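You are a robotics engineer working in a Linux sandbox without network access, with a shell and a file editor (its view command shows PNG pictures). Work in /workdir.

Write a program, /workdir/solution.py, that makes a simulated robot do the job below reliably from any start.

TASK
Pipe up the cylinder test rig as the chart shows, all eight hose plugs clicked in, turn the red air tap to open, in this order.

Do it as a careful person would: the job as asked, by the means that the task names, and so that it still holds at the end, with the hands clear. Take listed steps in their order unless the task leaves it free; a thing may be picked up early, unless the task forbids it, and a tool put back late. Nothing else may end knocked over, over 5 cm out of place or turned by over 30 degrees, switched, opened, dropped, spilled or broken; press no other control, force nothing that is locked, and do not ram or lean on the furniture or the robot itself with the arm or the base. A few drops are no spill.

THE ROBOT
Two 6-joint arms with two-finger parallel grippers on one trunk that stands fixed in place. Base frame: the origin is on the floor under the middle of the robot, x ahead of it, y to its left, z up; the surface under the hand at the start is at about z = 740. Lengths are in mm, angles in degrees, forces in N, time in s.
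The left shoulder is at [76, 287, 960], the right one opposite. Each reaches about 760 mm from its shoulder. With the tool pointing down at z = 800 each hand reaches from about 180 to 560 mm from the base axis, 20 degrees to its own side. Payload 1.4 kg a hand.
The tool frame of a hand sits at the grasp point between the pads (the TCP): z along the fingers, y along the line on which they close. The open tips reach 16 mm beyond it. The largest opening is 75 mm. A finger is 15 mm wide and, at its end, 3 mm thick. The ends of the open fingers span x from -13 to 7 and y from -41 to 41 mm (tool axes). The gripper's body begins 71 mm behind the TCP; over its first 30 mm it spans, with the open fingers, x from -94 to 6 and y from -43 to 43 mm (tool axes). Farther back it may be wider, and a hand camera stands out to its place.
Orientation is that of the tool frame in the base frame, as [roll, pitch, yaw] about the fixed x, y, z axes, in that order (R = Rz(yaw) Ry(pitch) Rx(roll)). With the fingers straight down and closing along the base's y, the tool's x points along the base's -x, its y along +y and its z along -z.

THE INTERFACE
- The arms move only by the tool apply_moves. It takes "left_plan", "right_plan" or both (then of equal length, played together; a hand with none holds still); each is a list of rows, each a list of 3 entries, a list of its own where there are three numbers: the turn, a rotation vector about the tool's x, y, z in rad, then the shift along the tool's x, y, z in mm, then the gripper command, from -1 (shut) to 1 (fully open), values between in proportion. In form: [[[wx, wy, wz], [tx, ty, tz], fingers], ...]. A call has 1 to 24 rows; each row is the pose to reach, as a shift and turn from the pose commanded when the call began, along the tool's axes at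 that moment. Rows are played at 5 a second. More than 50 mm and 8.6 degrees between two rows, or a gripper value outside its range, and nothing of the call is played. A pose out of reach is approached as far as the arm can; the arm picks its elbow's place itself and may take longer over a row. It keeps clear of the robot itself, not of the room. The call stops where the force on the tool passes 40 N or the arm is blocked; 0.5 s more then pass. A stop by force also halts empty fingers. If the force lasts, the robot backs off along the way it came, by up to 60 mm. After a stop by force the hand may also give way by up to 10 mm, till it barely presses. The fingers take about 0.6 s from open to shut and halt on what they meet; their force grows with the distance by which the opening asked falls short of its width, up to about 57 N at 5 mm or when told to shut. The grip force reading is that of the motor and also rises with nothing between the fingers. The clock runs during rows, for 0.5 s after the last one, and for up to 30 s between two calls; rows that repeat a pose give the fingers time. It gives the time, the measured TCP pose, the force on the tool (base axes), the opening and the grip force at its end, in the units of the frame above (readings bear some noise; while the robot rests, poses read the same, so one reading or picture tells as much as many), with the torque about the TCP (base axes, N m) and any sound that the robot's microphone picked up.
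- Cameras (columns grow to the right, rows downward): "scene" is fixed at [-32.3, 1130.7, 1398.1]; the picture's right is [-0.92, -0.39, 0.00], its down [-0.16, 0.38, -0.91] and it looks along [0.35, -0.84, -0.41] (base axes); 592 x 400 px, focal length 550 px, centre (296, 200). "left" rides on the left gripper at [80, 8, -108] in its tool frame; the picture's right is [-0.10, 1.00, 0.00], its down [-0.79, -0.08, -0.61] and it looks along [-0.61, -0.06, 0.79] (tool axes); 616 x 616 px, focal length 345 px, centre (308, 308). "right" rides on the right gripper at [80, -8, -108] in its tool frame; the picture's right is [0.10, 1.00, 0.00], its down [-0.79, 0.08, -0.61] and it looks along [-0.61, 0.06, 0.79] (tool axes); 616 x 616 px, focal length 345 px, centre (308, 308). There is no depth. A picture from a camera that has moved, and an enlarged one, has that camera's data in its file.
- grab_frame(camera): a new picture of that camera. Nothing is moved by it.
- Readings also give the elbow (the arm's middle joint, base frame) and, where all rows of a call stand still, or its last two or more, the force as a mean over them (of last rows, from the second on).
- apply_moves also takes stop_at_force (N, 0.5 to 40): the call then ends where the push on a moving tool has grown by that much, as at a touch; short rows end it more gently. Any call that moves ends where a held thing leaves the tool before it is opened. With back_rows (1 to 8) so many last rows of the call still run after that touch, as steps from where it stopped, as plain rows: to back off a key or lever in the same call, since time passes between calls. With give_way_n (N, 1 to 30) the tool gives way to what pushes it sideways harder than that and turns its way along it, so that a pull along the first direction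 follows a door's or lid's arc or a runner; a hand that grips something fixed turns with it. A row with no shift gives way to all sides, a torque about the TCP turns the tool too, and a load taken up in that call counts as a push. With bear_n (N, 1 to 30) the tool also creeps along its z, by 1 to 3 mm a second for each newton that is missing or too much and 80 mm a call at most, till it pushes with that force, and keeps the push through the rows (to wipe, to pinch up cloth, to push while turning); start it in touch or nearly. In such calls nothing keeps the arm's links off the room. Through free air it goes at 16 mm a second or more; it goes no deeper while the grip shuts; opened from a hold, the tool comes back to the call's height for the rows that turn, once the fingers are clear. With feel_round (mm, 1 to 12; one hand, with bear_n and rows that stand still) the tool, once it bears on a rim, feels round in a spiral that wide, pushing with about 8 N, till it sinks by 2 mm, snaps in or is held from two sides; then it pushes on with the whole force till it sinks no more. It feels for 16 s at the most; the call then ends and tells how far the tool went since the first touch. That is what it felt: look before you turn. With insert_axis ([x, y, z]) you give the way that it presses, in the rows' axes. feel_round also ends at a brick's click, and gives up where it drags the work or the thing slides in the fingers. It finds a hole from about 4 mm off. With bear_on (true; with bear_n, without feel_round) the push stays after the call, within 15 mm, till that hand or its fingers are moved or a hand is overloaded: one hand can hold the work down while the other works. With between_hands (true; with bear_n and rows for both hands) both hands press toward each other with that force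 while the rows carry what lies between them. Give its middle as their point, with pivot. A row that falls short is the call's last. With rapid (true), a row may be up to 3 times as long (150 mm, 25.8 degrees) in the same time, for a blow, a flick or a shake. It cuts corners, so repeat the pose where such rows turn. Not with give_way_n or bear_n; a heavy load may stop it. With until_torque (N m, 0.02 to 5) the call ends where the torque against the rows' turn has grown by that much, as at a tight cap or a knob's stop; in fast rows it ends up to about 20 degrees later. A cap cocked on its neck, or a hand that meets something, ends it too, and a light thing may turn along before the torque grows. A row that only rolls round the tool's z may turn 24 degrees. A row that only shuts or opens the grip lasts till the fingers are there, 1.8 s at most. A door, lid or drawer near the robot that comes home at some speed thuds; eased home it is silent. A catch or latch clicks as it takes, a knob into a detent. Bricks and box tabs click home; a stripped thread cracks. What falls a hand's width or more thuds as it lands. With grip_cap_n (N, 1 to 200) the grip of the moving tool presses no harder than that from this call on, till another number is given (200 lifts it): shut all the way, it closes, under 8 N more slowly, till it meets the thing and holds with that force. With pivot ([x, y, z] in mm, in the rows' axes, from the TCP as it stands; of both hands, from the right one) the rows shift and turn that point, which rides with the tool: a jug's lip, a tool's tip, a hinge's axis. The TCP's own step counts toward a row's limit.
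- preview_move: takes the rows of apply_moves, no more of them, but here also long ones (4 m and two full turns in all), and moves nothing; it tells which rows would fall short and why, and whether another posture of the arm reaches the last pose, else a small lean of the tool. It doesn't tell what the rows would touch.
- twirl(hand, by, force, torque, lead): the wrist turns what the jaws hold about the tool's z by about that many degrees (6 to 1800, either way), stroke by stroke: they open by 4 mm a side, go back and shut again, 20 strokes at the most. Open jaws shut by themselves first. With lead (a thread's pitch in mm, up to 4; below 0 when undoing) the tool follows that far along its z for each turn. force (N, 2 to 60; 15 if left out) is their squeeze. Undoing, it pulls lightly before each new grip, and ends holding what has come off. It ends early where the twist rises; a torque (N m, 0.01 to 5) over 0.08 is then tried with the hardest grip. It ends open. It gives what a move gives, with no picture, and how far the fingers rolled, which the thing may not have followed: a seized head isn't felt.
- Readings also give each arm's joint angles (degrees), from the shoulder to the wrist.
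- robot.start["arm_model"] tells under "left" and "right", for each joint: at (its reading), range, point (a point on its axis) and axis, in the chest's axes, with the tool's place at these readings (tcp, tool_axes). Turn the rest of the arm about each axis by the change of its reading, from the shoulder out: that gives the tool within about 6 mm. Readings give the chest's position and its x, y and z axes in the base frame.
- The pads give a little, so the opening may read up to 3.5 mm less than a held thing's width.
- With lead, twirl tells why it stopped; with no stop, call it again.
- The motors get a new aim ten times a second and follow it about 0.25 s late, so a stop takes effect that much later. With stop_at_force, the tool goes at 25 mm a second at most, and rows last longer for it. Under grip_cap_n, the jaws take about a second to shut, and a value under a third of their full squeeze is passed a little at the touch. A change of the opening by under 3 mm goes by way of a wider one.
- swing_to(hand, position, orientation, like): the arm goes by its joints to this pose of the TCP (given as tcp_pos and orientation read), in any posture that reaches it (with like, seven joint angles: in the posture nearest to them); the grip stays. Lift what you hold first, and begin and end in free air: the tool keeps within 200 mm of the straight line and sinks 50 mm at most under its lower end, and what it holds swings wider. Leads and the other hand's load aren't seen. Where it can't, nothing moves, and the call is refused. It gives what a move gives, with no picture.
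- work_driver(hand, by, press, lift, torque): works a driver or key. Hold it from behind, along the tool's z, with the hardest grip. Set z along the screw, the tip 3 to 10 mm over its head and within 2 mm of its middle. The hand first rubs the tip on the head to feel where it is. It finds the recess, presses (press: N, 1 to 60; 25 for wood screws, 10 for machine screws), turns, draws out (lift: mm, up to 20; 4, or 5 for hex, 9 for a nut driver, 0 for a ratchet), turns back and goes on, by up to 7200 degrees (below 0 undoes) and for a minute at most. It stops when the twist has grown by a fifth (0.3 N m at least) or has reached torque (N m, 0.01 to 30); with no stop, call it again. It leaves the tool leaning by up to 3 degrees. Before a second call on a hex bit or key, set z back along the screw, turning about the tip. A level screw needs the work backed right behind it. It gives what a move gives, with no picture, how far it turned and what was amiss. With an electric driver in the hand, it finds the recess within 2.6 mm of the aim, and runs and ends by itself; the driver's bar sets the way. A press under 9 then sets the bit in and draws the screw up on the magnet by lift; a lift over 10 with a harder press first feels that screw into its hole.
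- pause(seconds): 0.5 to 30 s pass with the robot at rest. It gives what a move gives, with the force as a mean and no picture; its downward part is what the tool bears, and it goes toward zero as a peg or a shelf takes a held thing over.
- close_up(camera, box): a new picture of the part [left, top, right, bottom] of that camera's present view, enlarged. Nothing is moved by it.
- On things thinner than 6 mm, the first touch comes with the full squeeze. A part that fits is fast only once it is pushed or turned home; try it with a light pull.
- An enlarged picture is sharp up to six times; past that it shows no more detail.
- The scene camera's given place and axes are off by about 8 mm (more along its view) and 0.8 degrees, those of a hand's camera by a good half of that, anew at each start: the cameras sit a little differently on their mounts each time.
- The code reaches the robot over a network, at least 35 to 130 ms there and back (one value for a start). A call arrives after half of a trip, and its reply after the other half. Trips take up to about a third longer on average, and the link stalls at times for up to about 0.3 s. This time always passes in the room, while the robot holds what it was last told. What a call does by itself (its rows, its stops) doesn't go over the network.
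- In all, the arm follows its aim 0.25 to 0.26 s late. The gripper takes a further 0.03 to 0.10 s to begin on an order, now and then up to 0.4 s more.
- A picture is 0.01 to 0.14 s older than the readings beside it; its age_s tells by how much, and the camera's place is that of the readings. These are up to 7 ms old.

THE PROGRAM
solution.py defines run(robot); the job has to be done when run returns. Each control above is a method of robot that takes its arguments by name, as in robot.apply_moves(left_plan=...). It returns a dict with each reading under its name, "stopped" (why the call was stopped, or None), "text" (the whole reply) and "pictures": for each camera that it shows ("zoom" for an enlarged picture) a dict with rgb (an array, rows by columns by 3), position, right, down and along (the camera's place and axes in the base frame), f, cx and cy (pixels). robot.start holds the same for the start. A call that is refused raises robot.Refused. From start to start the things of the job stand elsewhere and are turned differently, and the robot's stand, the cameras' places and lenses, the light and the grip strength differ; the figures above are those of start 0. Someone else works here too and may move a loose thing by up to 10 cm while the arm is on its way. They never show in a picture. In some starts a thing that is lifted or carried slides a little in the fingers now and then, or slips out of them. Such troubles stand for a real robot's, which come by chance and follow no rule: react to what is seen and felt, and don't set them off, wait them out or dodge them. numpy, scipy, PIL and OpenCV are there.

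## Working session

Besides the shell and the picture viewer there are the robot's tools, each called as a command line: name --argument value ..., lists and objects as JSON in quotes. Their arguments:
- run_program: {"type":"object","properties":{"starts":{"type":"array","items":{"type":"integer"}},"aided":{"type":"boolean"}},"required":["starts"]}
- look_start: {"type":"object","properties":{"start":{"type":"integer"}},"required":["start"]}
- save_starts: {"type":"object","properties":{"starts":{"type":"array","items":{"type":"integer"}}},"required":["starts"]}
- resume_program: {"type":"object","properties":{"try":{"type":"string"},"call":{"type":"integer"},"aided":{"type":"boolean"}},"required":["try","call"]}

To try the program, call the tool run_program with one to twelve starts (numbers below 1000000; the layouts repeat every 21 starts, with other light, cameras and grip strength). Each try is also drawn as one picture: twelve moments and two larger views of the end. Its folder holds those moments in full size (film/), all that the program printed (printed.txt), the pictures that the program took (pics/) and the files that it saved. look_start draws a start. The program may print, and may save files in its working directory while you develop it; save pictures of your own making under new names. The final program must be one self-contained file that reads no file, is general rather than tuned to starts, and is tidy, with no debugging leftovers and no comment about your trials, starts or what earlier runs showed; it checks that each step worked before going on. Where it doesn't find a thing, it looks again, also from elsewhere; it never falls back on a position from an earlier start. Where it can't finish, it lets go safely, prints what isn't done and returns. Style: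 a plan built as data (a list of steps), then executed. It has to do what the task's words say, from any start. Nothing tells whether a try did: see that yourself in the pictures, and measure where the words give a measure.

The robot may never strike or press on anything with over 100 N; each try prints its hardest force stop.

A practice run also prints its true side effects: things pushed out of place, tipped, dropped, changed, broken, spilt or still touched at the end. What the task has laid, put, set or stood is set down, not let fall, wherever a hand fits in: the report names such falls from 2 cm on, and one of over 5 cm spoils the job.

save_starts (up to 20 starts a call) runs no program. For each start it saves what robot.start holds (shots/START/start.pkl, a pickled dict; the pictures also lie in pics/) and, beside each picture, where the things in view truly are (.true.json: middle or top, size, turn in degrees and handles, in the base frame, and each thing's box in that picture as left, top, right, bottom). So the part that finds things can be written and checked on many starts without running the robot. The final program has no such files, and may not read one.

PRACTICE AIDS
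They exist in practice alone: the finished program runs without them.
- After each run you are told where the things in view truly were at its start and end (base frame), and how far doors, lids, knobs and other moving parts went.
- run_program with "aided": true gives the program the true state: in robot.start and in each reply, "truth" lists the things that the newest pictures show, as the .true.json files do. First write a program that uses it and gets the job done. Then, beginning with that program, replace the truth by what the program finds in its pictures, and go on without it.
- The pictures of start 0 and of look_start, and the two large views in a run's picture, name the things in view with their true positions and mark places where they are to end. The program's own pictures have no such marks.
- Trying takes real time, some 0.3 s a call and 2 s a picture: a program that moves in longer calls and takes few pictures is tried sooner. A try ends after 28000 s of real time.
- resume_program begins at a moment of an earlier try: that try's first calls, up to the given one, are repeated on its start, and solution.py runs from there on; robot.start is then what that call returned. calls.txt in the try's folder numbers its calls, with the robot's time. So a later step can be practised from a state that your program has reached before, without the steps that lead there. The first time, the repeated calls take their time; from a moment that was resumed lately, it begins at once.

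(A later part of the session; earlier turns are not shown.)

```bash
cd /workdir && cat src/g_job.py src/h_plan.py
```

```text
# ---------------------------------------------------------------- finding the hoses

def table_marks(view, colour):
    """Where on the table the hoses of another colour than this show in a view."""
    other = colour_maps(view.rgb, 1.0)["yellow" if colour == "blue" else "blue"]
    rows, columns = np.nonzero(other[::3, ::3] > 0.6)
    return view.at_height(3.0 * np.c_[columns, rows], TABLE_Z + 4)


def survey(hand, colour, attempt):
    """The plugs of a hose on the hand's side of the table, and where other hoses lie there."""
    plugs, marks = [], []
    middle = hand.sign * (RIG_MIDDLE[1] - hand.errors[10]) + 270 + (0, -70, 50)[attempt % 3]
    for lean in (-5, 22):
        travel(hand, *hand.pose(hand.stance(300, middle, 1000, lean)))
        hand.set_fingers(75)
        view = hand.look()
        plugs += [plug for plug in lying_plugs(view, colour) if is_loose(view, plug)]
        marks.append(table_marks(view, colour))
    kept, marks = [], np.vstack(marks)
    for plug in sorted(plugs, key=lambda plug: -plug.score):
        x, y, _ = plug.middle - RIG_MIDDLE
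        if (plug.score > 0.52 and abs(x + 20) < 200 and 0 < hand.sign * y < 430
                and ROOM.hard_gap(np.r_[plug.middle, 0][None]) > 3
                and all(np.linalg.norm(plug.middle - other.middle) > 13 for other in kept)):
            kept.append(plug)
            marks = marks[np.linalg.norm(marks - plug.middle, axis=1) > 25]
    return kept[:2], marks


def look_from(hand, target, yaw, lean, nearest):
    """A view of a target from one side, or None where the hand has no room for that."""
    for distance in nearest + np.arange(0, 100, 30):
        pose = viewpoint(hand, target, yaw, lean, distance, above=14)
        if ROOM.is_free(hand, *pose):
            travel(hand, *pose)
            return hand.look()
    return None


def pin_down(hand, prior, yaw, size):
    """Looks for a loose plug on the rig from several sides till two looks agree on one."""
    seen = []
    hand.set_fingers(AROUND_PLUG)
    for turned, lean in ((-25, 35), (20, 40), (0, 15), (-55, 35), (50, 35), (-5, 55)):
        view = look_from(hand, (seen + [prior])[0].middle, yaw + turned, lean, 240)
        if view:
            for earlier in seen:
                again = loose_plugs(hand, view, earlier.loosened(1.5, 5), 100)
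                if again:
                    return again[0]
            seen = sorted(seen + loose_plugs(hand, view, prior, size), key=lambda p: -p.score)[:3]
    raise Setback(f"no loose {prior.colour} plug is to be seen")


# ---------------------------------------------------------------- bringing a plug within reach

HANDY_SLANTS = (63, 67, 71)
ANY_SLANTS = (75, 85, 95, 105, 115, 125, 135, 60, -90, -105, -75, -120, -60, -45, 45, 30)


def any_grips(hand, plug):
    """Ways to take a plug only to move it, first those from above."""
    around = [heading(-hand.sign * yaw) for yaw in (45, 20, 70, 0, 90, -20, -45)]
    yield from grips(hand, plug, [-UP], ANY_SLANTS)
    yield from grips(hand, plug, around, (50, 40, 60, 30, 75, 15))


def other_side(plug, plugs):
    """Whether a hose's other plug lies to the left (1) or right (-1) of this, as it faces it."""
    return np.sign(sum(np.cross(plug.axis, other.middle - plug.middle)[2] for other in plugs))


def lay_down(hand, marks, side):
    """Lays the held hose on a free spot of the table where it can be gripped for plugging in."""
    held, (p, _) = hand.held, hand.pose()
    spots = [Plug(held.colour, [x, RIG_MIDDLE[1] + hand.sign * y, TABLE_Z + HEX_R], heading(yaw),
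                  spread(3, 5))
             for x in range(-230, -110, 20) for y in range(215, 340, 20) for yaw in (0, -15, 15)]

    def cost(spot):
        across = 54 * side * np.cross(UP, spot.axis)
        parts = (spot.middle, spot.middle + across, spot.at(90.0) + across / 2)
        room = [cdist([part], marks).min(initial=50) for part in parts]
        return np.linalg.norm(spot.middle - p) + 60 * abs(spot.axis[1]) - np.dot(room, (5, 3, 2))

    for spot in sorted(spots, key=cost):
        down, R = pose_for(held, spot.middle, spot.axis, -UP)
        above = down + 90 * UP + 20 * spot.axis
        if (ROOM.allows(hand, down, R, AROUND_PLUG, gap=-3)
                and ROOM.allows(hand, above, R, AROUND_PLUG)
                and all(any(grips(hand, spot.changed(np.r_[x, 0, 0, 0, 0, 0], spot.doubt),
                                  [-UP], HANDY_SLANTS[:1])) for x in (-12, 12))):
            travel(hand, above, R)
            hand.move(down + 8 * UP, R, step=15)
            hand.move(down, R, step=4)
            return release(hand, -R[:, 2])
    raise Setback("there is no free spot for the hose")


def shift_hose(hand, plugs, marks):
    """Moves a hose to a free spot of the table, lifted so that its legs don't cross."""
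    for plug in plugs:
        if take(hand, plug, partial(any_grips, hand)):
            lift(hand, 110 if plug.middle[2] > PLATE_Z + 4 else 60)
            return lay_down(hand, marks, other_side(plug, plugs))
    raise Setback(f"the {plugs[0].colour} hose lies out of reach")


def stand_aside(hand, plug, spot):
    """Stands the free end of a hose on an open spot of the rig's plate."""
    if not take(hand, plug, partial(any_grips, hand)):
        raise Setback(f"the free {plug.colour} plug can't be gripped")
    carry_upright(hand, ((*plug.middle[:2], 850), (*spot, 850), (*spot, PLATE_Z - PLUG_TIP + 3)))
    release(hand, 0.3 * UP - hand.pose()[1][:, 2])


# ---------------------------------------------------------------- the steps

def park(hand, attempt=0):
    goal = hand.stance(280, 380, 1020, 0)
    if hand.sightings:
        travel(hand, *hand.pose(goal))
    else:
        hand.follow(hand.sweep(goal))


def get_bearings(hand, attempt):
    """Finds the rig and learns the arm's errors from pictures of it."""
    if hand.fingertips:
        return
    hand.sightings = []
    hand.set_fingers(75)
    hand.follow(hand.sweep(hand.stance(300, (50, -30, 150)[attempt % 3], 1030, 15)))
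    if not find_rig(hand):
        raise Setback("the rig isn't in view")
    views = []
    for yaw, lean, distance in ((20, 10, 330), (0, 45, 260), (60, 45, 260), (55, 15, 300),
                                (20, -5, 340), (25, 50, 280)):
        p, R = viewpoint(hand, RIG_MIDDLE, -hand.sign * yaw, lean, distance)
        while ROOM.soft_gap(placed(gripper_balls(hand.sign, 75), p, R)) < 30:
            p = p + 10 * UP
        if ROOM.allows(hand, p, R, 75, gap=30):
            travel(hand, p, R)
            views.append(hand.look())
    if len(hand.sightings) < 4:
        raise Setback("the rig is seen too poorly")
    tips = find_fingertips([view.picture["rgb"] for view in views])
    if len(tips) < 2:
        raise Setback("the fingertips aren't in view")
    hand.fingertips = views[-1].picture, hand.opening / 2 + 1.75, tips
    hand.learn()


def fetch_hose(hand, attempt, hose):
    """Takes a hose by the plug that leaves its other end on the trailing side."""
    choices = partial(grips, hand, facings=[-UP], slants=HANDY_SLANTS, port=hose.cylinder)
    for shifts in range(3):
        plugs, marks = survey(hand, hose.colour, attempt)
        if len(plugs) == 1 and shifts == 0:
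            more, _ = survey(hand, hose.colour, attempt + 1)
            plugs += [plug for plug in more if np.linalg.norm(plug.middle - plugs[0].middle) > 13][:1]
        if plugs:
            plugs = sorted(plugs, key=lambda plug: -hose.trailing * other_side(plug, plugs))
            if len(plugs) + shifts > 1 and take(hand, plugs[0], choices):
                return
        else:
            on_rig = Plug(hose.colour, RIG_MIDDLE + [-40, 70 * hand.sign, 0], np.zeros(3),
                          spread([70, 70, 14], [60, 60, 30]))
            plugs = [pin_down(hand, on_rig, -40 * hand.sign, 330)]
        shift_hose(hand, plugs, marks)
    raise Setback(f"the {hose.colour} hose can't be gripped for plugging in")


def first_plug(hand, attempt, hose):
    """Takes a hose from the table and plugs one end into the cylinder."""
    def way_down(yaw):
        # The hanging end comes down a little way off, so that it doesn't land on the cylinder.
        aside = 25 * heading(yaw + 90 * hose.trailing)
        return [over_socket(hand.held, port, yaw, height, aside - back * heading(yaw))
                for height, back in ((85, 40), (85, 0), (10, 0))]

    port = hose.cylinder
    if port in ROOM.seated or hose.valve in ROOM.seated:
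        return
    fetch_hose(hand, attempt, hose)
    poses = next((poses for poses in map(way_down, APPROACHES[port])
                  if all(ROOM.allows(hand, *pose, ON_PLUG) for pose in poses)), None)
    if poses is None:
        raise Setback(f"socket {port} is out of reach")
    lift(hand, 30)
    travel(hand, *poses[0], hose.trailing)
    hand.move(*poses[1])
    hand.move(*poses[2], step=15)
    plug_in(hand, port, hose)


def second_plug(hand, attempt, hose):
    """Takes the free end of a hose that stands on the rig and plugs it in, too."""
    fixed, port = sorted((hose.cylinder, hose.valve), key=lambda port: port not in ROOM.seated)
    if port in ROOM.seated:
        return
    if fixed not in ROOM.seated:
        raise Setback(f"the {hose.colour} hose isn't on the rig")
    near = Plug(hose.colour, ROOM.hoses[hose][1], UP, spread([15, 15, 10], [14, 14, 2]))
    far = Plug(hose.colour, socket(fixed) - 12 * UP, UP, spread([55, 55, 16], [30, 30, 12]))
    plug = pin_down(hand, far if attempt % 2 else near, hose.look_yaw, 280 if attempt % 2 else 130)
    ROOM.hoses[hose] = seat(fixed), plug.middle
    # At a small slant the hose lies between the fingers' roots, and needs slack for that.
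    has_slack = np.linalg.norm(socket(port) - socket(fixed)) < 130
    slants = (63, 60, 57, 54, 50, 45) if has_slack else (63, 60, 57)
    facings = [heading(yaw) for yaw in np.roll(hose.grip_yaws, -(attempt // 2))]
    if not take(hand, plug, partial(grips, hand, facings=facings, slants=slants, depths=(12.5,),
                                    rises=(0, 3, 5.5), port=port)):
        stand_aside(hand, plug, hose.open_spot)
        ROOM.hoses[hose] = seat(fixed), np.array([*hose.open_spot, PLATE_Z - PLUG_TIP])
        raise Setback(f"the free {hose.colour} plug had to be moved first")
    yaw = socket_yaw(hand, hand.held, port)
    if yaw is None:
        raise Setback(f"socket {port} is out of reach")
    carry_upright(hand, [(*plug.middle[:2], 860), *(hose.detour if port == hose.valve else ()),
                         socket(port) + 64 * UP - 30 * heading(yaw)], yaw)
    hand.move(*over_socket(hand.held, port, yaw, 25), step=15)
    plug_in(hand, port, hose)


def check_plugs(hand, attempt):
    """Strikes off the sockets in which no plug is to be seen any more."""
    shares = {port: [] for port in ROOM.seated}
    for yaw, lean in ((10, 45), (35, 50), (60, 45), (25, 25)):
        view = look_from(hand, RIG_MIDDLE + 30 * UP, -hand.sign * yaw, lean, 320)
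        for port in shares if view else ():
            uv = view.pixels(socket(port) + np.outer((1, 4, 9, 14, 19), UP))
            if view.shows(uv).all():
                shares[port].append(sample(colour_maps(view.rgb, 1.0)["warm"], uv[None]).mean())
    ROOM.seated = [port for port in shares if not shares[port] or np.median(shares[port]) > 0.45]


def tap_angle(hand, yaw):
    """How far the red handle is turned, in degrees, from the box that best fits a picture."""
    travel(hand, *viewpoint(hand, TAP_HANDLE, yaw, 30, 230, above=14))
    view = hand.zoom(hand.look(), TAP_HANDLE, 90)
    r, g, b = np.moveaxis(blur(view.rgb, 1.5), 2, 0)
    red = (r > 1.7 * g + 10) & (r > 1.5 * b + 10)
    corners = np.array(list(itertools.product((-26, 20), (-4, 4), (-10, 10))), float)

    def overlap(angle):
        uv = view.pixels(TAP_HANDLE + corners @ turn(UP * np.radians(angle)).T)
        box = cv2.fillConvexPoly(np.zeros(red.shape, np.uint8), cv2.convexHull(uv.astype(int)), 1)
        return (red & (box > 0)).sum() / (red | (box > 0)).sum()

    angle = max(range(-110, 21), key=overlap)
    if overlap(angle) < 0.5:
        raise Setback("the tap's handle isn't in view")
    return angle


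def open_tap(hand, attempt):
    """Turns the tap: first held by the handle's ends, then by its sides."""
    def at_tap(yaw, back=0):
        R = attitude(yaw, 53)
        return TAP_HANDLE + 2 * UP - R @ [-2, 0, 8 + back], R

    if len(ROOM.seated) < len(SOCKETS):
        raise Setback("the tap stays shut, since a plug is missing")
    for stroke in range(5):
        hand.set_fingers(66)
        angle = tap_angle(hand, (75, 55, 90)[attempt % 3])
        if angle < TAP_OPEN + 3 + stroke // 2:
            return
        first, last = (90 + min(angle, 0), 22) if angle > -45 else (90, 70)
        while first > 78 and hand.joints(*at_tap(first, 55), hand.home, margin=5) is None:
            first -= 3
        travel(hand, *at_tap(first, 55))
        hand.move(*at_tap(first, 25), step=15)
        hand.settle(*at_tap(first, 25), within=2)
        hand.move(*at_tap(first), step=8)
        hand.set_fingers(0)
        way = [hand.q]
        for yaw in np.linspace(first, last, 3 + int(abs(first - last) / 4))[1:]:
            way += hand.line(*at_tap(yaw), begin=way[-1]) or []
        hand.follow(way[1:], rest=2)
        hand.relax()
        hand.set_fingers(66)
        hand.move(*at_tap(last, 55), step=15)
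    raise Setback("the tap doesn't stay open")
# ---------------------------------------------------------------- the plan

class Hose(NamedTuple):
    """A line of the chart, and how the hand goes about it."""
    colour: str
    cylinder: str
    valve: str
    trailing: int           # the free end hangs to the hand's left (1) or right (-1)
    open_spot: tuple        # where the free end stands clear on the rig's plate
    look_yaw: int           # the heading from which it is best seen there
    grip_yaws: tuple        # the headings from which it is taken, in order of choice
    detour: tuple = ()      # corners that keep its hose off the fingers and earlier hoses


LEFT_BLUE = Hose("blue", "A", "2", -1, (-124, 212), -20, (-65, -50, -80, -35, -20, -5))
LEFT_YELLOW = Hose("yellow", "B", "1", 1, (-117, 177), 0, (38, 28, 15, 0, -15, -27),
                   ((-125, 225, 890), (-80, 285, 900)))
RIGHT_YELLOW = Hose("yellow", "D", "3", -1, (-98, 64), 75, (60, 68, 52, 75, 45, 90),
                    ((-90, -30, 860), (-30, 15, 870), (-10, 70, 865)))
RIGHT_BLUE = Hose("blue", "C", "4", -1, (-96, -15), 70, (60, 68, 52, 75, 45, 90),
                  ((-85, -100, 860), (-20, -55, 870), (-5, 10, 875)))

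PLAN = [
    ("make room", "right", park),
    ("find the rig", "left", get_bearings),
    ("blue hose into A", "left", first_plug, LEFT_BLUE),
    ("blue hose into 2", "left", second_plug, LEFT_BLUE),
    ("yellow hose into B", "left", first_plug, LEFT_YELLOW),
    ("yellow hose into 1", "left", second_plug, LEFT_YELLOW),
    ("make room", "left", park),
    ("find the rig", "right", get_bearings),
    ("yellow hose into D", "right", first_plug, RIGHT_YELLOW),
    ("yellow hose into 3", "right", second_plug, RIGHT_YELLOW),
    ("blue hose into C", "right", first_plug, RIGHT_BLUE),
    ("blue hose into 4", "right", second_plug, RIGHT_BLUE),
    ("check the plugs", "right", check_plugs),
    ("open the air tap", "right", open_tap),
    ("take the hand clear", "right", park),
]
ATTEMPTS, ROUNDS = 6, 2


def carry_out(hand, name, action, details):
    """Tries a step till it has worked; tells whether it has."""
    for attempt in range(ATTEMPTS):
        try:
            action(hand, attempt, *details)
            return True
        except Setback as setback:
            print(f"{name}: {setback}")
            let_go(hand)
    return False


def run(robot):
    """Goes through the plan, and once more if a step fails: steps that are done do nothing."""
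    hands = {side: Hand(robot, side) for side in ("left", "right")}
    for _ in range(ROUNDS):
        for number, (name, side, action, *details) in enumerate(PLAN):
            if not carry_out(hands[side], name, action, details):
                if hands[side].fingertips:
                    carry_out(hands[side], "check the plugs", check_plugs, ())
                carry_out(hands[side], "take the hand clear", park, ())
                break
        else:
            print("The rig is piped up and the tap is open.")
            return
    print("Not done:", "; ".join(step[0] for step in PLAN[number:]))
```

```bash
cd /workdir && cat src/b_view.py src/c_plug.py
```

```text
# ---------------------------------------------------------------- pictures

class View:
    """A picture with the place (t) and axes (R: right, down, along) of its camera."""

    def __init__(self, picture, R, t):
        self.picture, self.R, self.t = picture, R, t
        self.rgb, self.f = picture["rgb"], picture["f"]
        self.centre = np.array([picture["cx"], picture["cy"]]) - 0.5

    def moved(self, by):
        return View(self.picture, turn(by[:3]) @ self.R, self.t + by[3:])

    def depth(self, X):
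        return (X - self.t) @ self.R[:, 2]

    def pixels(self, X):
        Y = (X - self.t) @ self.R
        return Y[..., :2] / np.maximum(Y[..., 2:], 1) * self.f + self.centre

    def ray(self, uv):
        flat = (uv - self.centre) / self.f
        return unit(np.concatenate([flat, np.ones_like(flat[..., :1])], -1) @ self.R.T)

    def at_height(self, uv, z):
        ray = self.ray(uv)
        return self.t + ray * (z - self.t[2]) / np.minimum(ray[..., 2:], -1e-3)

    def shows(self, uv, border=3):
        return ((uv > border) & (uv < np.array(self.rgb.shape[1::-1]) - 1 - border)).all(-1)

    def edge_normals(self, X, along, outward):
        """Where bits of edge lie in the picture, and their outward normals there."""
        uv = self.pixels(X)
        normal = unit((self.pixels(X + 0.1 * along) - uv)[:, ::-1] * [-1, 1] + 1e-12)
        side = ((self.pixels(X + 0.1 * outward) - uv) * normal).sum(1)
        return uv, normal * np.where(side < 0, -1, 1)[:, None]


def edge_slopes(view, X, normal):
    """How many pixels along its normal an edge goes for each mm that its point moves."""
    Y = (X - view.t) @ view.R
    return np.c_[normal, -(normal * Y[:, :2]).sum(1) / Y[:, 2]] * view.f / Y[:, 2:] @ view.R.T


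def blur(image, sigma):
    return cv2.GaussianBlur(image.astype(np.float32), (0, 0), sigma)


def sample(image, uv):
    grid = uv.reshape(-1, uv.shape[-2], 2).astype(np.float32)
    values = cv2.remap(image, grid, None, cv2.INTER_LINEAR, borderMode=cv2.BORDER_REPLICATE)
    return values.reshape(uv.shape[:-1] + image.shape[2:])


def find_edges(image, uv, normal, reach, least, step=0.5):
    """How far along each normal a grey picture falls, or a coloured one changes, most."""
    s = np.arange(-reach - 2 * step, reach + 2.1 * step, step)
    profile = sample(image, uv[:, None] + normal[:, None] * s[:, None])
    fall, s = profile[:, :-2] - profile[:, 2:], s[2:-2]
    fall = np.linalg.norm(fall, axis=2) if image.ndim == 3 else fall
    before, here, after = fall[:, :-2], fall[:, 1:-1], fall[:, 2:]
    peak = (here >= before) & (here > after) & (here > least)
    best = np.arange(len(uv)), np.argmax(peak * here * (1 - 0.5 * (s / reach) ** 2), 1)
    curve = np.minimum(before - 2 * here + after, -1e-6)[best]
    return s[best[1]] + step / 2 * (before - after)[best] / curve, (peak * here)[best]


def robust_step(J, misses, scale, noise, prior, pull):
    """A Gauss-Newton step that ignores stray edges, and the information behind it."""
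    step = np.zeros(J.shape[1])
    for _ in range(6):
        weight = 1 / (1 + ((misses - J @ step) / scale) ** 2) / noise ** 2
        information = J.T @ (J * weight[:, None])
        step = np.linalg.solve(information + prior, J.T @ (weight * misses) + prior @ pull)
    return step, information


# ---------------------------------------------------------------- the rig in a picture

class Rig:
    """The rig's white labels and dark socket holes, and the blocks that may hide them."""

    def __init__(self):
        self.bits = []
        for name, (x, y) in SOCKETS.items():
            self.hole(socket(name))
            if name.isdigit():
                self.label((-20.5, y, 769.5), UP, 18.4, 20.3)
                self.label((0, y + 18, 784), EX, 18.4, 16.3)
            else:
                self.label((x - 29, y, PLATE_Z), EX, 18.4, 20.3)
        self.label((-53, 0, PLATE_Z), EX, 12.4, 34.4)
        self.label((-31, 41, PLATE_Z), EX, 12.4, 34.4)
        self.X, self.along, self.outward, self.facing = map(np.array, zip(*self.bits))
        self.blocks = np.array(
            [[-20, 50, 740, 20, 255, 783.5], [-17, -17, 740, 17, 17, 782],
             [-90, 140, 740, -60, 230, 782], [-81, 70, 759, -69, 140, 773],
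             [-165, 0, 740, -135, 90, 782], [-156, 90, 759, -144, 160, 773]]
            + [[x - 17, y - 13, 740, x + 17, y + 13, 784] for x, y in SOCKETS.values()]
            + [[x - 9, y - 9, 770, x + 9, y + 9, 794] for x, y in SOCKETS.values()], float)

    def hole(self, middle):
        for angle in np.arange(12) * np.pi / 6:
            out = np.array([np.cos(angle), np.sin(angle), 0])
            self.bits.append((middle + 3.4 * out, np.cross(UP, out), -out, UP))

    def label(self, middle, up, height, width):
        for out, size, along, length in ((up, height, EY, width), (EY, width, up, height)):
            for side in (-1, 1):
                for part in (-0.3, -0.1, 0.1, 0.3):
                    X = middle + side * out * size / 2 + along * length * part
                    self.bits.append((X, along, side * out, np.cross(up, EY)))

    def hides(self, eye, X):
        way = (eye - X)[:, None] + 1e-6
        a, b = (self.blocks[:, :3] - X[:, None]) / way, (self.blocks[:, 3:] - X[:, None]) / way
        enter, leave = np.minimum(a, b).max(2), np.maximum(a, b).min(2)
        return ((enter < leave) & (leave > 0.004) & (enter < 1)).any(1)

    def edges(self, view):
        uv, normal = view.edge_normals(self.X, self.along, self.outward)
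        seen = ((unit(view.t - self.X) * self.facing).sum(1) > 0.2) & view.shows(uv)
        seen &= (view.depth(self.X) > 30) & ~self.hides(view.t, self.X)
        return self.X[seen], uv[seen], normal[seen]

    def guesses(self, view, reach):
        """Camera poses near the view's at which the labels match the picture best."""
        small = cv2.pyrDown(blur(view.rgb[..., 0], 1.2))
        slope = np.dstack([cv2.Sobel(small, -1, 1, 0), cv2.Sobel(small, -1, 0, 1)])
        slope /= np.linalg.norm(slope, axis=2, keepdims=True) + 60
        slope = np.pad(slope, ((reach, reach), (reach, reach), (0, 0)))
        way, found = RIG_MIDDLE - view.t, []
        for roll in np.radians(np.arange(-10, 11, 2.5)):
            for nearer in (-0.06, 0, 0.06):
                trial = view.moved(np.r_[unit(way) * roll, way * nearer])
                _, uv, normal = self.edges(trial)
                if len(uv) < 50:
                    continue
                pattern = np.zeros(small.shape + (2,), np.float32)
                np.add.at(pattern, tuple(np.round(uv / 2).astype(int).T[::-1]), -normal)
                _, score, _, at = cv2.minMaxLoc(cv2.matchTemplate(slope, pattern, cv2.TM_CCORR))
                rays = trial.ray(uv.mean(0) + [2 * (np.array(at) - reach), [0, 0]])
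                found.append((score, trial.moved(np.r_[np.cross(*rays), 0, 0, 0])))
        return [trial for _, trial in sorted(found, key=lambda f: -f[0])[:5]]

    def fit(self, view, reaches, turn_doubt, shift_doubt):
        """The view with its camera set right, the edges that agree, and their information."""
        red = blur(view.rgb[..., 0], 0.8)
        prior = np.diag([np.radians(turn_doubt) ** -2] * 3 + [shift_doubt ** -2.0] * 3)
        total = np.zeros(6)
        for reach in reaches:
            X, uv, normal = self.edges(view)
            if len(X) < 10:
                return view, 0, np.zeros((6, 6))
            misses, found = find_edges(red, uv, normal, reach, 5)
            X, normal, misses = X[found > 0], normal[found > 0], misses[found > 0]
            slope = edge_slopes(view, X, normal)
            J = np.c_[np.cross(slope, X - view.t), -slope]
            step, information = robust_step(J, misses, 0.2 * reach, 0.3 * reach, prior, -total)
            view, total = view.moved(step), total + step
        return view, int((np.abs(misses - J @ step) < 0.7).sum()), information

    def white(self, view):
        """Gains that make the labels white."""
        X, uv, normal = self.edges(view)
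        colours = sample(blur(view.rgb, 0.8), (uv - 2.5 * normal)[None])[0]
        colours = colours[(colours.min(1) > 110) & (colours.max(1) < 250)]
        if len(colours) < 10:
            return np.ones(3)
        return np.median(colours.mean(1, keepdims=True) / colours, 0)


RIG = Rig()


# ---------------------------------------------------------------- plugs in a picture

def ramp(values, low, high):
    return np.clip((values - low) / (high - low), 0, 1).astype(np.float32)


def colour_maps(rgb, scale):
    """How much each pixel looks like brass, steel or a hose, at scale pixels per mm."""
    smooth = blur(rgb, max(0.6, 0.15 * scale))
    r, g, b = np.moveaxis(smooth, 2, 0)
    amber = 0.4 * r + 0.6 * g
    warmth = (amber - b) / (amber + b + 20)
    warm = ramp(warmth, 0.04, 0.15) * ramp(g / (r + 1), 0.45, 0.6)
    disc = cv2.getStructuringElement(cv2.MORPH_ELLIPSE, (int(min(4.5 * scale, 15)) * 2 + 1,) * 2)
    warm = np.maximum(warm, cv2.morphologyEx(warm, cv2.MORPH_CLOSE, disc) * ramp(r, 170, 210))
    return {"warm": warm, "brass": warm * (1 - 0.9 * ramp(warmth, 0.44, 0.58) * ramp(r, 90, 140)),
            "yellow": warm * ramp(warmth, 0.3, 0.46), "blue": ramp(-warmth, 0.25, 0.38),
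            "steel": ramp(warmth, -0.25, -0.14) * ramp(r / (g + 1), 0.76, 0.9) * (1 - warm),
            "edges": np.dstack([12 * np.sqrt(smooth + 4), 100 * np.minimum(warmth, 0.3)])}


class Plug:
    """What is known of a plug: its hexagon's middle, its axis toward the hose, the doubt."""

    def __init__(self, colour, middle, axis, doubt, score=0.0):
        self.colour, self.middle, self.axis = colour, np.asarray(middle, float), axis
        self.doubt, self.score = doubt, score

    def at(self, s):
        return self.middle + np.multiply.outer(s, self.axis)

    def changed(self, by, doubt):
        return Plug(self.colour, self.middle + by[:3], unit(self.axis + by[3:6]), doubt, self.score)

    def loosened(self, shift, degrees):
        return self.changed(np.zeros(6), self.doubt + spread(shift, degrees))

    def carried(self, p, R):
        """The same plug in a frame in which its present frame has the pose p, R."""
        both = np.kron(np.eye(2), R)
        return Plug(self.colour, p + R @ self.middle, R @ self.axis,
                    both @ self.doubt @ both.T, self.score)


def spread(shift, degrees):
    return np.diag(np.r_[np.ones(3) * shift, np.ones(3) * np.radians(degrees)] ** 2)


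def grid(along, across, radius):
    return np.array([(s, w, max(radius ** 2 - w ** 2, 0) ** 0.5) for s in along for w in across])


# Patches on and around a plug (mm along, across, toward the eye), the map that they show or
# don't show, and their weight.
PATCHES = [
    (grid((-12.5, -7, -1, 3, 6.5), (-5.3, -2, 2, 5.3), 7), "brass", True, 4.0),
    (grid((-11, -5, 1, 7), (-10, 10), 0), "warm", False, 1.5),
    (grid((-18.5, -22), (-5.5, 0, 5.5), 7), "warm", False, 1.5),
    (grid((-19, -21, -23, -25), (-1, 1), 3), "steel", True, 0.7),
    (grid((17, 21), (-7.5, 7.5), 0), "warm", False, 0.7),
    (grid((12, 14.5), (-2.5, 0, 2.5), 5.5), "hose", True, 2.0),
    (grid((18, 21, 24, 27), (0,), 3), "hose", True, 0.8),
]


def likeness(maps, view, colour, states):
    """From 0 to 1: how much the picture looks like plugs in these states (middle, axis)."""
    middle, axis = states[:, :3], states[:, 3:]
    side = unit(np.cross(axis, view.t - middle) + 1e-9)
    uv = view.pixels(middle)[:, None]
    ways = view.pixels(middle[:, None] + np.stack([axis, side, np.cross(side, axis)], 1)) - uv
    beyond = ways.copy()
    beyond[:, 2] *= np.sign((axis * (view.t - middle)).sum(1, keepdims=True))
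    total = 0
    for points, name, wanted, weight in PATCHES:
        at = uv + points @ (ways if wanted else beyond)
        share = sample(maps[colour if name == "hose" else name], at).mean(1)
        total = total + weight * np.log(0.05 + 0.95 * (share if wanted else 1 - share))
    return np.exp(total / sum(patch[3] for patch in PATCHES))


def search_near(maps, view, prior, uv):
    """The plug that the prior allows and that best matches the picture near a pixel."""
    random = np.random.default_rng(0)
    firm, mean = np.linalg.inv(prior.doubt), np.r_[prior.middle, prior.axis]
    near = np.linalg.inv(prior.doubt[:3, :3] + 9 * np.eye(3))
    ray = view.ray(uv)
    reach = ray @ near @ (prior.middle - view.t) / (ray @ near @ ray)
    spot = view.t + reach * ray
    if reach < 60 or (spot - prior.middle) @ near @ (spot - prior.middle) > 16:
        return None
    place = np.linalg.inv(firm[:3, :3] + (np.eye(3) - 0.999 * np.outer(ray, ray)) / 4)
    axes = unit(random.multivariate_normal(prior.axis, 2 * prior.doubt[3:, 3:], 1200))
    slides = random.uniform(-7, 7, (1200, 1)) * (np.trace(prior.doubt[:3, :3]) > 40)
    start = place @ (firm[:3, :3] @ (prior.middle - spot)) + spot
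    states = np.c_[random.multivariate_normal(start, place, 1200) + slides * axes, axes]
    for _ in range(5):
        scores = likeness(maps, view, prior.colour, states)
        merit = scores - 0.004 * np.einsum("ni,ij,nj->n", states - mean, firm, states - mean)
        order = np.argsort(-merit)[:40]
        best = states[order][states[order, 3:] @ states[order[0], 3:] > 0.6]
        states = random.multivariate_normal(best.mean(0), 1.5 * np.cov(best.T, ddof=0)
                                            + spread(0.4, 2.5), 300)
        states[:, 3:] = unit(states[:, 3:])
    return Plug(prior.colour, best[:, :3].mean(0), unit(best[:, 3:].mean(0)), prior.doubt,
                scores[order[0]])


def outline(plug, eye, roll, gripped):
    """The visible edges of a plug: points on them, their directions, which are the hexagon's."""
    side = unit(np.cross(plug.axis, eye - plug.middle))
    axes = np.array([side, np.cross(side, plug.axis), plug.axis])
    bits = []
    for s, count in RIMS:
        radius = PROFILE[np.abs(PROFILE[:, 0] - s).argmin(), 1]
        bits += [(radius * np.cos(a), radius * np.sin(a), s, -np.sin(a), np.cos(a), 0, 0)
                 for a in (np.arange(count) + 0.5) * 2 * np.pi / count]
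    for s in FLANKS:
        radius, wider = np.interp([s, s + 0.1], *PROFILE.T)
        bits += [(sign * radius, 0, s, sign * (wider - radius), 0, 0.1, 0) for sign in (-1, 1)]
    corners = [HEX_R * np.array([np.cos(a), np.sin(a)]) for a in roll + np.arange(7) * np.pi / 3]
    for a, b in zip(corners, corners[1:]):
        bits += [(*a, s, 0, 0, 1, 1) for s in (-9.5, -8, -4, 0, 4, 7.5)]
        bits += [(*(a + part * (b - a)), s, *(b - a), 0, 1)
                 for part in (0.14, 0.38, 0.62, 0.86) for s in (HEX_FRONT, HEX_REAR)]
    bits = np.array(bits)
    X, sight = bits[:, :3], unit(axes @ (eye - plug.middle) - bits[:, :3])
    passed = X + sight * np.array([0.5, 1.2, 2.5, 4, 6, 9, 12])[:, None, None]
    solid = np.interp(passed[..., 2], *PROFILE.T, left=0, right=0)
    seen = (np.hypot(passed[..., 0], passed[..., 1]) > solid - 0.15).all(0)
    seen &= ~((bits[:, 6] > 0) & (bits[:, 5] > 0) & (X[:, 1] < -0.5))
    seen &= np.linalg.norm(np.cross(unit(bits[:, 3:6]), sight), axis=1) > 0.5
    if gripped:
        seen &= (X[:, 2] < -7) | (np.abs(X[:, 0]) < 5.6)
    outline.local = bits[seen]
    return plug.middle + X[seen] @ axes, unit(bits[seen, 3:6]) @ axes, bits[seen, 6]


def fit_outline(maps, view, prior, plug, roll, gripped, reaches):
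    """Fits a plug's edges to a picture, beginning at plug; tells how well they then lie."""
    scale = view.f / view.depth(plug.middle)
    firm = np.diag([0.0] * 6 + [25.0])
    firm[:6, :6] = np.linalg.inv(prior.doubt)
    firm[3:6, 3:6] += 1e3 * np.outer(plug.axis, plug.axis)
    aim = prior.axis if prior.axis.any() else unit(np.linalg.solve(firm[3:6, 3:6], plug.axis))
    for reach in reaches:
        X, along, angular = outline(plug, view.t, roll, gripped)
        uv, normal = view.edge_normals(X, along, along)
        misses, strength = find_edges(maps["edges"], uv, normal, max(reach * scale, 1.5), 2,
                                      max(0.5, 0.1 * scale))
        found = (strength > 0) & view.shows(uv)
        slope = edge_slopes(view, X, normal)
        twist = np.cross(X - plug.middle, slope)
        J = np.c_[slope, np.cross(twist, plug.axis), -angular * (twist @ plug.axis)][found]
        tolerance = max(0.2 * reach * scale, 0.35)
        step, information = robust_step(J, misses[found], tolerance, 2 * tolerance, firm,
                                        np.r_[prior.middle - plug.middle, aim - plug.axis, 0])
        plug, roll = plug.changed(step, np.linalg.inv(information + firm)[:6, :6]), roll + step[6]
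    agreed = np.tanh(strength[found] / 8) / (1 + ((misses[found] - J @ step) / (1.5 * tolerance)) ** 2)
    fit_outline.last = outline.local[found], misses[found] - J @ step, strength[found], slope[found], X[found]
    return agreed.sum() / len(X), plug, roll


def find_plugs(view, prior, distance, gripped=False):
    """The plugs in a view that agree with a prior, the likeliest first."""
    scale = view.f / distance
    maps = colour_maps(view.rgb, scale)
    solid = (blur(maps["brass"], 0.9 * scale) > 0.5).astype(np.uint8)
    radius = cv2.distanceTransform(solid, cv2.DIST_L2, 5)
    rough, plugs = [], []
    for _ in range(40):
        _, size, _, uv = cv2.minMaxLoc(radius)
        if size < 2.6 * scale:
            break
        cv2.circle(radius, uv, int(1.8 * size) + 1, 0, -1)
        rough.append(search_near(maps, view, prior, np.array(uv, float)))
    for plug in sorted(filter(None, rough), key=lambda p: -p.score):
        ray = unit(plug.middle - view.t)
        if plug.score < 0.55 or any(np.linalg.norm(np.cross(ray, other.middle - view.t)) < 11
                                    for other in plugs):
            continue
        toward = unit(ray - ray @ plug.axis * plug.axis)
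        tilts = [by for by in (0, -0.18, 0.18, -0.4, 0.4, -0.7, 0.7)
                 if by ** 2 <= 4 * toward @ prior.doubt[3:, 3:] @ toward]
        fits = [fit_outline(maps, view, prior, plug.changed(np.r_[0, 0, 0, by * toward], None),
                            roll, gripped, (2.5, 1.6, 1.0))
                for by in tilts for roll in np.radians([30, 10, 50])]
        share, fitted, _ = max((fit_outline(maps, view, prior, *fit[1:], gripped, (1.2, 0.8, 0.6, 0.6))
                                for fit in sorted(fits, key=lambda fit: -fit[0])[:3]),
                               key=lambda fit: fit[0])
        alike = {colour: likeness(maps, view, colour, np.r_[fitted.middle, fitted.axis][None])[0]
                 for colour in ("blue", "yellow")}
        if max(alike, key=alike.get) == prior.colour:
            fitted.parts = plug.score, share
            fitted.score = plug.score * share ** 0.5
            plugs.append(fitted)
    return sorted(plugs, key=lambda p: -p.score)


def lying_plugs(view, colour):
    """The plugs of a colour that lie on the table in a view."""
    anywhere = Plug(colour, [-100, 100, TABLE_Z + 8], np.zeros(3),
                    spread([300, 400, 2], [60, 60, 4]))
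    return find_plugs(view, anywhere, 1.1 * (view.t[2] - TABLE_Z))
```

```bash
cd /workdir && cat src/d_hand.py src/e_room.py
```

```text
# ---------------------------------------------------------------- a hand and its camera

class Setback(Exception):
    """A step didn't work out as planned."""


def picture_axes(picture):
    return turn(turn_vector(np.array([picture[k] for k in ("right", "down", "along")]).T))


def find_fingertips(pictures):
    """The pixels of both open fingertips: the dark that stays while the background moves."""
    grey = np.max([blur(rgb.max(2), 0.6) for rgb in pictures], 0)[220:360, 160:460]
    grey = cv2.resize(grey, None, fx=4, fy=4, interpolation=cv2.INTER_CUBIC)
    dark = grey < 0.6 * np.percentile(grey, 8) + 0.4 * np.median(grey[:100])
    dark = cv2.morphologyEx(dark.astype(np.uint8), cv2.MORPH_OPEN, np.ones((5, 5)))
    count, labels, stats, _ = cv2.connectedComponentsWithStats(dark)
    tips = []
    for k in sorted(range(1, count), key=lambda k: -stats[k, cv2.CC_STAT_AREA])[:2]:
        top = stats[k, cv2.CC_STAT_TOP]
        column = np.nonzero(labels[top:top + 20] == k)[1].mean()
        tips.append(((column + 0.5) / 4 + 159.5, top / 4 + 219.5))
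    return np.array(sorted(tips))


def gripper_balls(sign, opening):
    """Balls (x, y, z, radius) in the tool's frame that stand for the gripper and its camera."""
    fingers = [(x, side * (opening / 2 + y), z, 1)
               for z, back in ((16, -4), (8, -11), (-2, -21), (-17, -32), (-34, -46), (-55, -98))
               for x in [*range(6, back, -20), back]
               for y in (1, 2 + 0.35 * (16 - z)) for side in (-1, 1)]
    body = [(x, y, -76, 10) for x in range(-91, 0, 22) for y in range(-36, 37, 24)]
    wrist = [(-44, 0, z, 31) for z in range(-110, -200, -25)] + [(-44, 0, -230, 55)]
    camera = [(x, 0, -124, 6) for x in range(0, 70, 15)] + [(86, 8 * sign, -120, 18)]
    return np.array(fingers + body + wrist + camera, float)


def placed(balls, p, R):
    return np.c_[p + balls[:, :3] @ R.T, balls[:, 3]]


def box_gap(balls, boxes):
    """The least gap between balls and boxes (given by two corners), below 0 where they meet."""
    X = balls[:, None, :3]
    out = np.maximum(boxes[:, :3] - X, X - boxes[:, 3:])
    gaps = np.linalg.norm(np.maximum(out, 0), axis=2) + np.minimum(out.max(2), 0)
    return (gaps - balls[:, 3:]).min()


class Hand:
    """An arm, moved in the rig's frame. Its errors are learned from pictures of the rig."""

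    # Joint offsets, turn and shift of the shoulder, turn and shift of the camera.
    DOUBT = np.r_[[2.5] * 6, np.radians([1, 1, 5]), 300, 300, 6, np.radians([0.5] * 3), [4] * 3]
    # How far each joint trails its command, and over how long a way that builds up (degrees).
    PLAY = np.array([0.22, 0.55, 0.28, 0.27, 0.27, 0.22])
    ONSET = np.array([0.22, 0.14, 0.12, 0.4, 0.35, 0.25])
    # How stiffly each joint holds its command, in N m per radian.
    STIFFNESS = np.array([80.0, 80, 80, 10, 10, 10])
    # The most by which each gives under the weight and the pull of a hose (degrees).
    GIVE = np.array([2.0, 2.5, 2.5, 3.5, 3.5, 3.5])
    # The robot's own stand and shoulders, in its base frame.
    BODY = np.array([[-300, -450, 800, 152, 450, 850], [0, 255, 800, 112, 330, 985],
                     [0, -330, 800, 112, -255, 985]])

    def __init__(self, robot, side):
        start = robot.start
        self.robot, self.side, self.sign = robot, side, 1 if side == "left" else -1
        self.chain = Chain(start["arm_model"][side], np.array(start["chest position"]))
        self.read(start)
        self.command, self.trend, self.slack, self.grip = self.q, np.zeros(6), self.PLAY, 1.0
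        p, R = self.chain.pose(self.q)
        picture = start["pictures"][side]
        self.mount = R.T @ picture_axes(picture), R.T @ (picture["position"] - p)
        self.errors, self.sightings, self.fingertips = np.zeros(18), [], None
        self.gains, self.held, self.trail = np.ones(3), None, []
        self.home = np.array([20.0 * self.sign, 20, 85, 50, 90, 0])

    def read(self, reply):
        value = lambda name: np.array(reply[f"{self.side}_{name}"], float)
        R = Rotation.from_euler("xyz", value("orientation"), degrees=True).as_matrix()
        self.q = self.chain.solve(value("tcp_pos"), R, value("joint angles")[self.chain.used])[0]
        self.opening, self.force, self.reply = value("opening"), value("force"), reply

    # What the joint readings mean.

    def pose(self, q=None, errors=None):
        errors = self.errors if errors is None else errors
        p, R = self.chain.pose((self.q if q is None else q) + errors[:6])
        base, shoulder = turn(errors[6:9]), self.chain.points[0]
        return base @ (p - shoulder) + shoulder + errors[9:12], base @ R

    def limits(self, margin):
        """The joints' ranges. A joint that is truly farther on than it reads stops earlier."""
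        offsets = 1.5 * self.errors[:6]
        return (self.chain.low + margin - np.minimum(offsets, 0),
                self.chain.high - margin - np.maximum(offsets, 0))

    def joints(self, p, R, near=None, margin=1.0):
        """The joint readings at which the tool has a pose, or None if it can't have it."""
        base, shoulder = turn(self.errors[6:9]), self.chain.points[0]
        q, miss = self.chain.solve(base.T @ (p - shoulder - self.errors[9:12]) + shoulder,
                                   base.T @ R, self.q if near is None else near,
                                   self.limits(margin), self.errors[:6])
        return q if miss < 0.5 and self.body_gap(q) > margin - 2 else None

    def body_gap(self, q):
        """How much nearer to the robot's body the gripper may come than at these readings."""
        return box_gap(placed(gripper_balls(self.sign, 45), *self.chain.pose(q)), self.BODY) - 16

    def stance(self, ahead, aside, height, lean):
        """The joint readings for a place before the robot, so far to the hand's own side."""
        place = np.array([ahead, self.sign * aside, height], float)
        return self.chain.solve(place, attitude(0, lean), self.home, self.limits(3))[0]

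    def camera_on_tool(self, errors=None):
        errors = self.errors if errors is None else errors
        return turn(errors[12:15]) @ self.mount[0], self.mount[1] + errors[15:]

    def camera(self, q=None, errors=None):
        (p, R), (axes, place) = self.pose(q, errors), self.camera_on_tool(errors)
        return R @ axes, p + R @ place

    def learn(self):
        """Fits the errors to all sightings of the rig and of the fingertips."""
        def misses(scaled):
            errors, parts = scaled * self.DOUBT, [scaled]
            for q, R, t, weight in self.sightings:
                axes, place = self.camera(q, errors)
                parts.append(weight @ np.r_[cv2.Rodrigues(axes @ R.T)[0][:, 0], place - t])
            if self.fingertips:
                picture, half, seen = self.fingertips
                tips = np.array([[5.6, -half, 16], [5.6, half, 16]])
                off = View(picture, *self.camera_on_tool(errors)).pixels(tips) - seen
                parts += [off.mean(0) / 0.6, (off[1] - off[0]) / [1.5, 0.6]]
            return np.concatenate(parts)
        fit = least_squares(misses, self.errors / self.DOUBT, loss="soft_l1", f_scale=2,
                            max_nfev=12, ftol=1e-3)
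        self.errors = fit.x * self.DOUBT

    # Looking.

    def look(self):
        """A new picture. Where it shows the rig, the hand learns from it."""
        picture = self.robot.grab_frame(camera=self.side)["pictures"][self.side]
        view = View(picture, *self.camera())
        settled = len(self.sightings) >= 4
        starts = [view] if settled else RIG.guesses(view, 35)
        fits = [RIG.fit(start, (6, 4, 3, 2, 2), *((0.4, 2.5) if settled else (2, 10)))
                for start in starts]
        fitted, agreeing, information = max(fits, key=lambda fit: fit[1], default=(view, 0, 0))
        view.agreeing = agreeing
        if agreeing >= (60 if settled else 130):
            self.gains = RIG.white(fitted) if agreeing > 130 else self.gains
            self.sight(fitted, information)
            view.R, view.t = self.camera()
        view.rgb = view.rgb * self.gains.astype(np.float32)
        return view

    def sight(self, view, information):
        doubt = np.linalg.inv(information + 1e-6 * np.eye(6))
        doubt += np.diag([np.radians(0.12) ** 2] * 3 + [0.5 ** 2] * 3)
        weight = np.linalg.inv(np.linalg.cholesky(doubt))
        self.sightings = self.sightings[:8] + self.sightings[8:][-16:]
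        self.sightings.append((self.q, view.R, view.t, weight))
        self.learn()

    def zoom(self, view, X, size):
        """An enlarged part of the present view, so many mm wide around a point."""
        half = int(np.clip(size / 2 * view.f / view.depth(X), 52, 300))
        u, v = (int(c) for c in np.clip(view.pixels(X), half, len(view.rgb) - half))
        picture = self.robot.close_up(camera=self.side, box=[u - half, v - half, u + half, v + half])
        near = View(picture["pictures"]["zoom"], view.R, view.t)
        near.rgb = near.rgb * self.gains.astype(np.float32)
        return near

    # Moving.

    def play(self, commands):
        """Plays joint commands as rows; tells whether all of them ran."""
        ends = [self.command] + [np.clip(q, self.chain.low, self.chain.high) for q in commands]
        commands = [q for a, b in zip(ends, ends[1:]) for q in self.sweep(b, 40, a)]
        for first in range(0, len(commands), 24):
            batch = commands[first:first + 24]
            p0, R0 = self.chain.pose(self.command)
            rows = [[turn_vector(R0.T @ R).tolist(), (R0.T @ (p - p0)).tolist(), self.grip]
                    for p, R in map(self.chain.pose, batch)]
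            try:
                self.read(self.robot.apply_moves(**{f"{self.side}_plan": rows}))
            except self.robot.Refused as refusal:
                raise Setback(f"a move was refused: {refusal}")
            self.command = batch[-1]
            if self.reply["stopped"] or "out of reach" in self.reply["text"]:
                self.command, self.trend = self.q, np.zeros(6)
                return False
        return True

    def lead(self):
        """By how much the commands lead the joints to bear the load, apart from their play."""
        return np.clip(self.command - self.q - self.trend * self.slack, -self.GIVE, self.GIVE)

    def follow(self, way, rest=1):
        """Goes through joint readings, taking up each joint's play where it turns back."""
        lead, before, commands = self.lead(), self.q, []
        for q in way:
            change = np.where(np.abs(q - before) > 0.03, q - before, 0)
            self.trend, before = np.clip(self.trend + change / self.ONSET, -1, 1), q
            commands.append(q + lead + self.trend * self.slack)
        self.trail += way if self.held else []
        if not self.play(commands + commands[-1:] * rest):
            raise Setback(self.reply["stopped"] or f"the {self.side} hand fell short")

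    def line(self, p, R, step=30.0, begin=None):
        """Joint readings along a straight way to a pose, or None if it leaves the reach."""
        q = self.q if begin is None else begin
        p0, R0 = self.pose(q)
        by = turn_vector(R0.T @ R)
        count = int(apart(p0, R0, p, R) / step) + 1
        way = []
        for part in np.arange(1, count + 1) / count:
            q = self.joints(p0 + part * (p - p0), R0 @ turn(part * by), q)
            if q is None:
                return None
            way.append(q)
        return way

    def sweep(self, goal, step=30.0, begin=None):
        """Joint readings along the way on which all joints turn evenly to the goal."""
        q = self.q if begin is None else begin
        pieces = 1 + int(np.abs(goal - q).max() / 10)
        poses = [self.chain.pose(q + part * (goal - q)) for part in np.linspace(0, 1, pieces + 1)]
        longest = max(apart(*a, *b) for a, b in zip(poses, poses[1:]))
        count = int(pieces * longest / step) + 1
        return [q + part * (goal - q) for part in np.arange(1, count + 1) / count]

    def move(self, p, R=None, step=30.0):
        way = self.line(p, self.pose()[1] if R is None else R, step)
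        if way is None:
            raise Setback(f"the {self.side} hand can't reach there")
        self.follow(way)

    def settle(self, p, R, within=0.8, tries=4):
        """Nudges the tool till it reads a pose closely, and learns the joints' play there."""
        goal = self.joints(p, R)
        for _ in range(0 if goal is None else tries):
            (now, axes), trend = self.pose(), self.trend
            if np.linalg.norm(p - now) + 40 * np.linalg.norm(turn_vector(R @ axes.T)) < within + 0.4:
                break
            self.follow([self.q + 0.8 * (goal - self.q)])
            change = self.trend - trend
            self.slack = np.clip(self.slack - (self.q - goal) * change / (change ** 2 + 1.5),
                                 0.2 * self.PLAY, 1.6 * self.PLAY)

    def spring(self, point, force, torque=np.zeros(3)):
        """By how much the joints' commands must lead for a force at a point of the tool."""
        p, R, points, axes = self.chain.links(self.q + self.errors[:6])
        moments = np.cross(axes, p + R @ point - points) @ force / 1000 + axes @ torque
        return np.degrees(moments / self.STIFFNESS)

    def relax(self):
        """Takes back whatever the hand presses or pulls with."""
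        self.play([self.q] * 2)
        self.trend = np.zeros(6)

    def set_fingers(self, opening):
        grip = float(np.clip(opening / 37.5 - 1, -1, 1))
        if grip != self.grip:
            self.grip = grip
            self.play([self.command] * 3)


def viewpoint(hand, target, yaw, lean, distance, above=20):
    """The tool pose at which the camera sees a target so many degrees off its fingers' side."""
    R, angle = attitude(yaw, lean), np.radians(37.6 - above)
    way = np.array([-np.sin(angle), 0, np.cos(angle)])
    return target - R @ (distance * way + hand.mount[1]), R


def find_rig(hand):
    """Searches the table before the robot for the rig; tells whether it was found."""
    picture = hand.robot.grab_frame(camera=hand.side)["pictures"][hand.side]
    R, t = hand.camera(errors=np.zeros(18))
    best = None, 130, None
    for x in (480, 580, 380):
        for y in (-100, 0, -200, 100, -300):
            for guess in RIG.guesses(View(picture, R, t - [x, y, 0]), 35)[:2]:
                best = max(best, RIG.fit(guess, (6, 4, 3, 2, 2), 2, 40), key=lambda fit: fit[1])
            if best[1] > 200:
                break
        if best[1] > 200:
            break
    if best[0] is None:
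        return False
    hand.errors[9:11] = (best[0].t - t)[:2]
    hand.sight(best[0], best[2])
    return True
# ---------------------------------------------------------------- keeping clear

def arch(one, other):
    """Balls around a hose whose plugs stand upright with their middles at two places."""
    a, b, t = one + PLUG_REAR * UP, other + PLUG_REAR * UP, np.linspace(0, 1, 15)[:, None]
    height = 1.86 * np.sqrt(max(HOSE_LENGTH ** 2 - (b - a) @ (b - a), 0))
    line = a + (b - a) * t * t * (3 - 2 * t) + height * t * (1 - t) * UP
    return np.c_[line, 6 + 16 * np.sin(np.pi * t)]


class Room:
    """What a hand keeps clear of: hard things, and the hoses that stand on the rig."""

    # Table, the rig's plate, tap, the tray and its parts, the neighbouring table.
    BOXES = np.r_[RIG.blocks, [[-280, -900, 600, 400, 900, TABLE_Z],
                               [-190, -34, 700, 25, 263, PLATE_Z], [-26, -26, 780, 26, 26, 809],
                               [-225, -490, 700, 45, -305, 755], [-200, -470, 700, 30, -335, 795],
                               [-400, 525, 600, 400, 900, 800]]]

    def __init__(self):
        self.seated, self.hoses = [], {}

    def hard_gap(self, balls):
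        plugs = [np.r_[socket(port) - [8, 8, 0], socket(port) + [8, 8, 33]] for port in self.seated]
        chart = np.maximum((balls[:, :3] - [50, 0, TABLE_Z]) @ [-0.82, 0, 0.57],
                           np.abs(balls[:, 1] - 117) - 220)
        return min(box_gap(balls, np.vstack([self.BOXES] + plugs)), (chart - balls[:, 3]).min())

    def soft_gap(self, balls):
        hoses = np.vstack([[0, 0, 0, 0]] + [arch(*ends) for ends in self.hoses.values()])
        return (cdist(balls[:, :3], hoses[:, :3]) - balls[:, 3:] - hoses[:, 3]).min()

    def allows(self, hand, p, R, opening, gap=2.0):
        """Whether the gripper fits in at a pose and the arm reaches it."""
        return (self.hard_gap(placed(gripper_balls(hand.sign, opening), p, R)) > gap
                and hand.joints(p, R, hand.home, margin=2) is not None)

    def is_free(self, hand, p, R):
        """Whether the arm reaches a pose and the gripper is well clear of everything there."""
        return (self.soft_gap(placed(gripper_balls(hand.sign, hand.opening), p, R)) > 22
                and self.allows(hand, p, R, hand.opening, gap=20))

    def shortfall(self, hand, way, trailing):
        """By how much a way passes nearer to things than it should."""
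        if min(map(hand.body_gap, way[1:])) < min(hand.body_gap(way[0]), 0):
            return np.inf
        shape, poses = gripper_balls(hand.sign, hand.opening), [hand.pose(q) for q in way]
        if hand.held:
            shape = np.r_[shape, np.c_[hand.held.at(np.array([-20.0, -5, 10])), [7, 8, 8]]]
        gaps = []
        for p, R in poses:
            balls = placed(shape, p, R)
            if trailing:
                hanging = p + np.outer((20, 45, 75), -UP) + 52 * trailing * R[:, 1]
                hanging[:, 2] = np.maximum(hanging[:, 2], TABLE_Z + 40)
                balls = np.r_[balls, np.c_[hanging, [12] * 3]]
            gaps.append((self.hard_gap(balls), self.soft_gap(balls)))
        gaps, wanted = np.array(gaps), 20
        for end in (0, -1):
            away = np.array([[np.linalg.norm(p - poses[end][0])] for p, _ in poses])
            wanted = np.minimum(wanted, gaps[end] - 2 + 0.25 * away)
        return np.maximum(wanted - gaps, 0).max(0) @ [1, 0.25]


def ways(hand, goal):
    """Ways to the joint readings of a goal: straight, and over higher or nearer corners."""
    def exits(q):
        p, R = hand.pose(q)
        shifts = (60 * UP, 130 * UP, 200 * UP, 60 * UP - 70 * EX, 150 * UP - 70 * EX)
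        lines = [[]] + [hand.line(p + shift, R, begin=q) for shift in shifts]
        return [[q] + line for line in lines if line is not None]
    for out, into in itertools.product(exits(hand.q), exits(goal)):
        for corners in ([out[-1], into[-1]], [out[-1], hand.stance(300, 200, 1050, 20), into[-1]]):
            across = [q for a, b in zip(corners, corners[1:]) for q in hand.sweep(b, begin=a)]
            yield out + across + into[-2::-1]


def travel(hand, p, R, trailing=0):
    """Goes to a pose by a clear way; a hose's other end may hang on the trailing side."""
    goal = hand.joints(p, R, hand.home)
    if goal is None:
        raise Setback(f"the {hand.side} hand can't reach there")
    least, best = 15, None
    for way in sorted(ways(hand, goal), key=len):
        shortfall = ROOM.shortfall(hand, way, trailing)
        if shortfall < least - 0.5:
            least, best = shortfall, way
        if least < 0.5:
            break
    if best is None:
        raise Setback(f"the {hand.side} hand has no clear way")
    hand.slack = (hand.slack + hand.PLAY) / 2
    hand.follow(best[1:])
    if not hand.held:
        hand.command = hand.q + hand.trend * hand.slack


ROOM = Room()
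```

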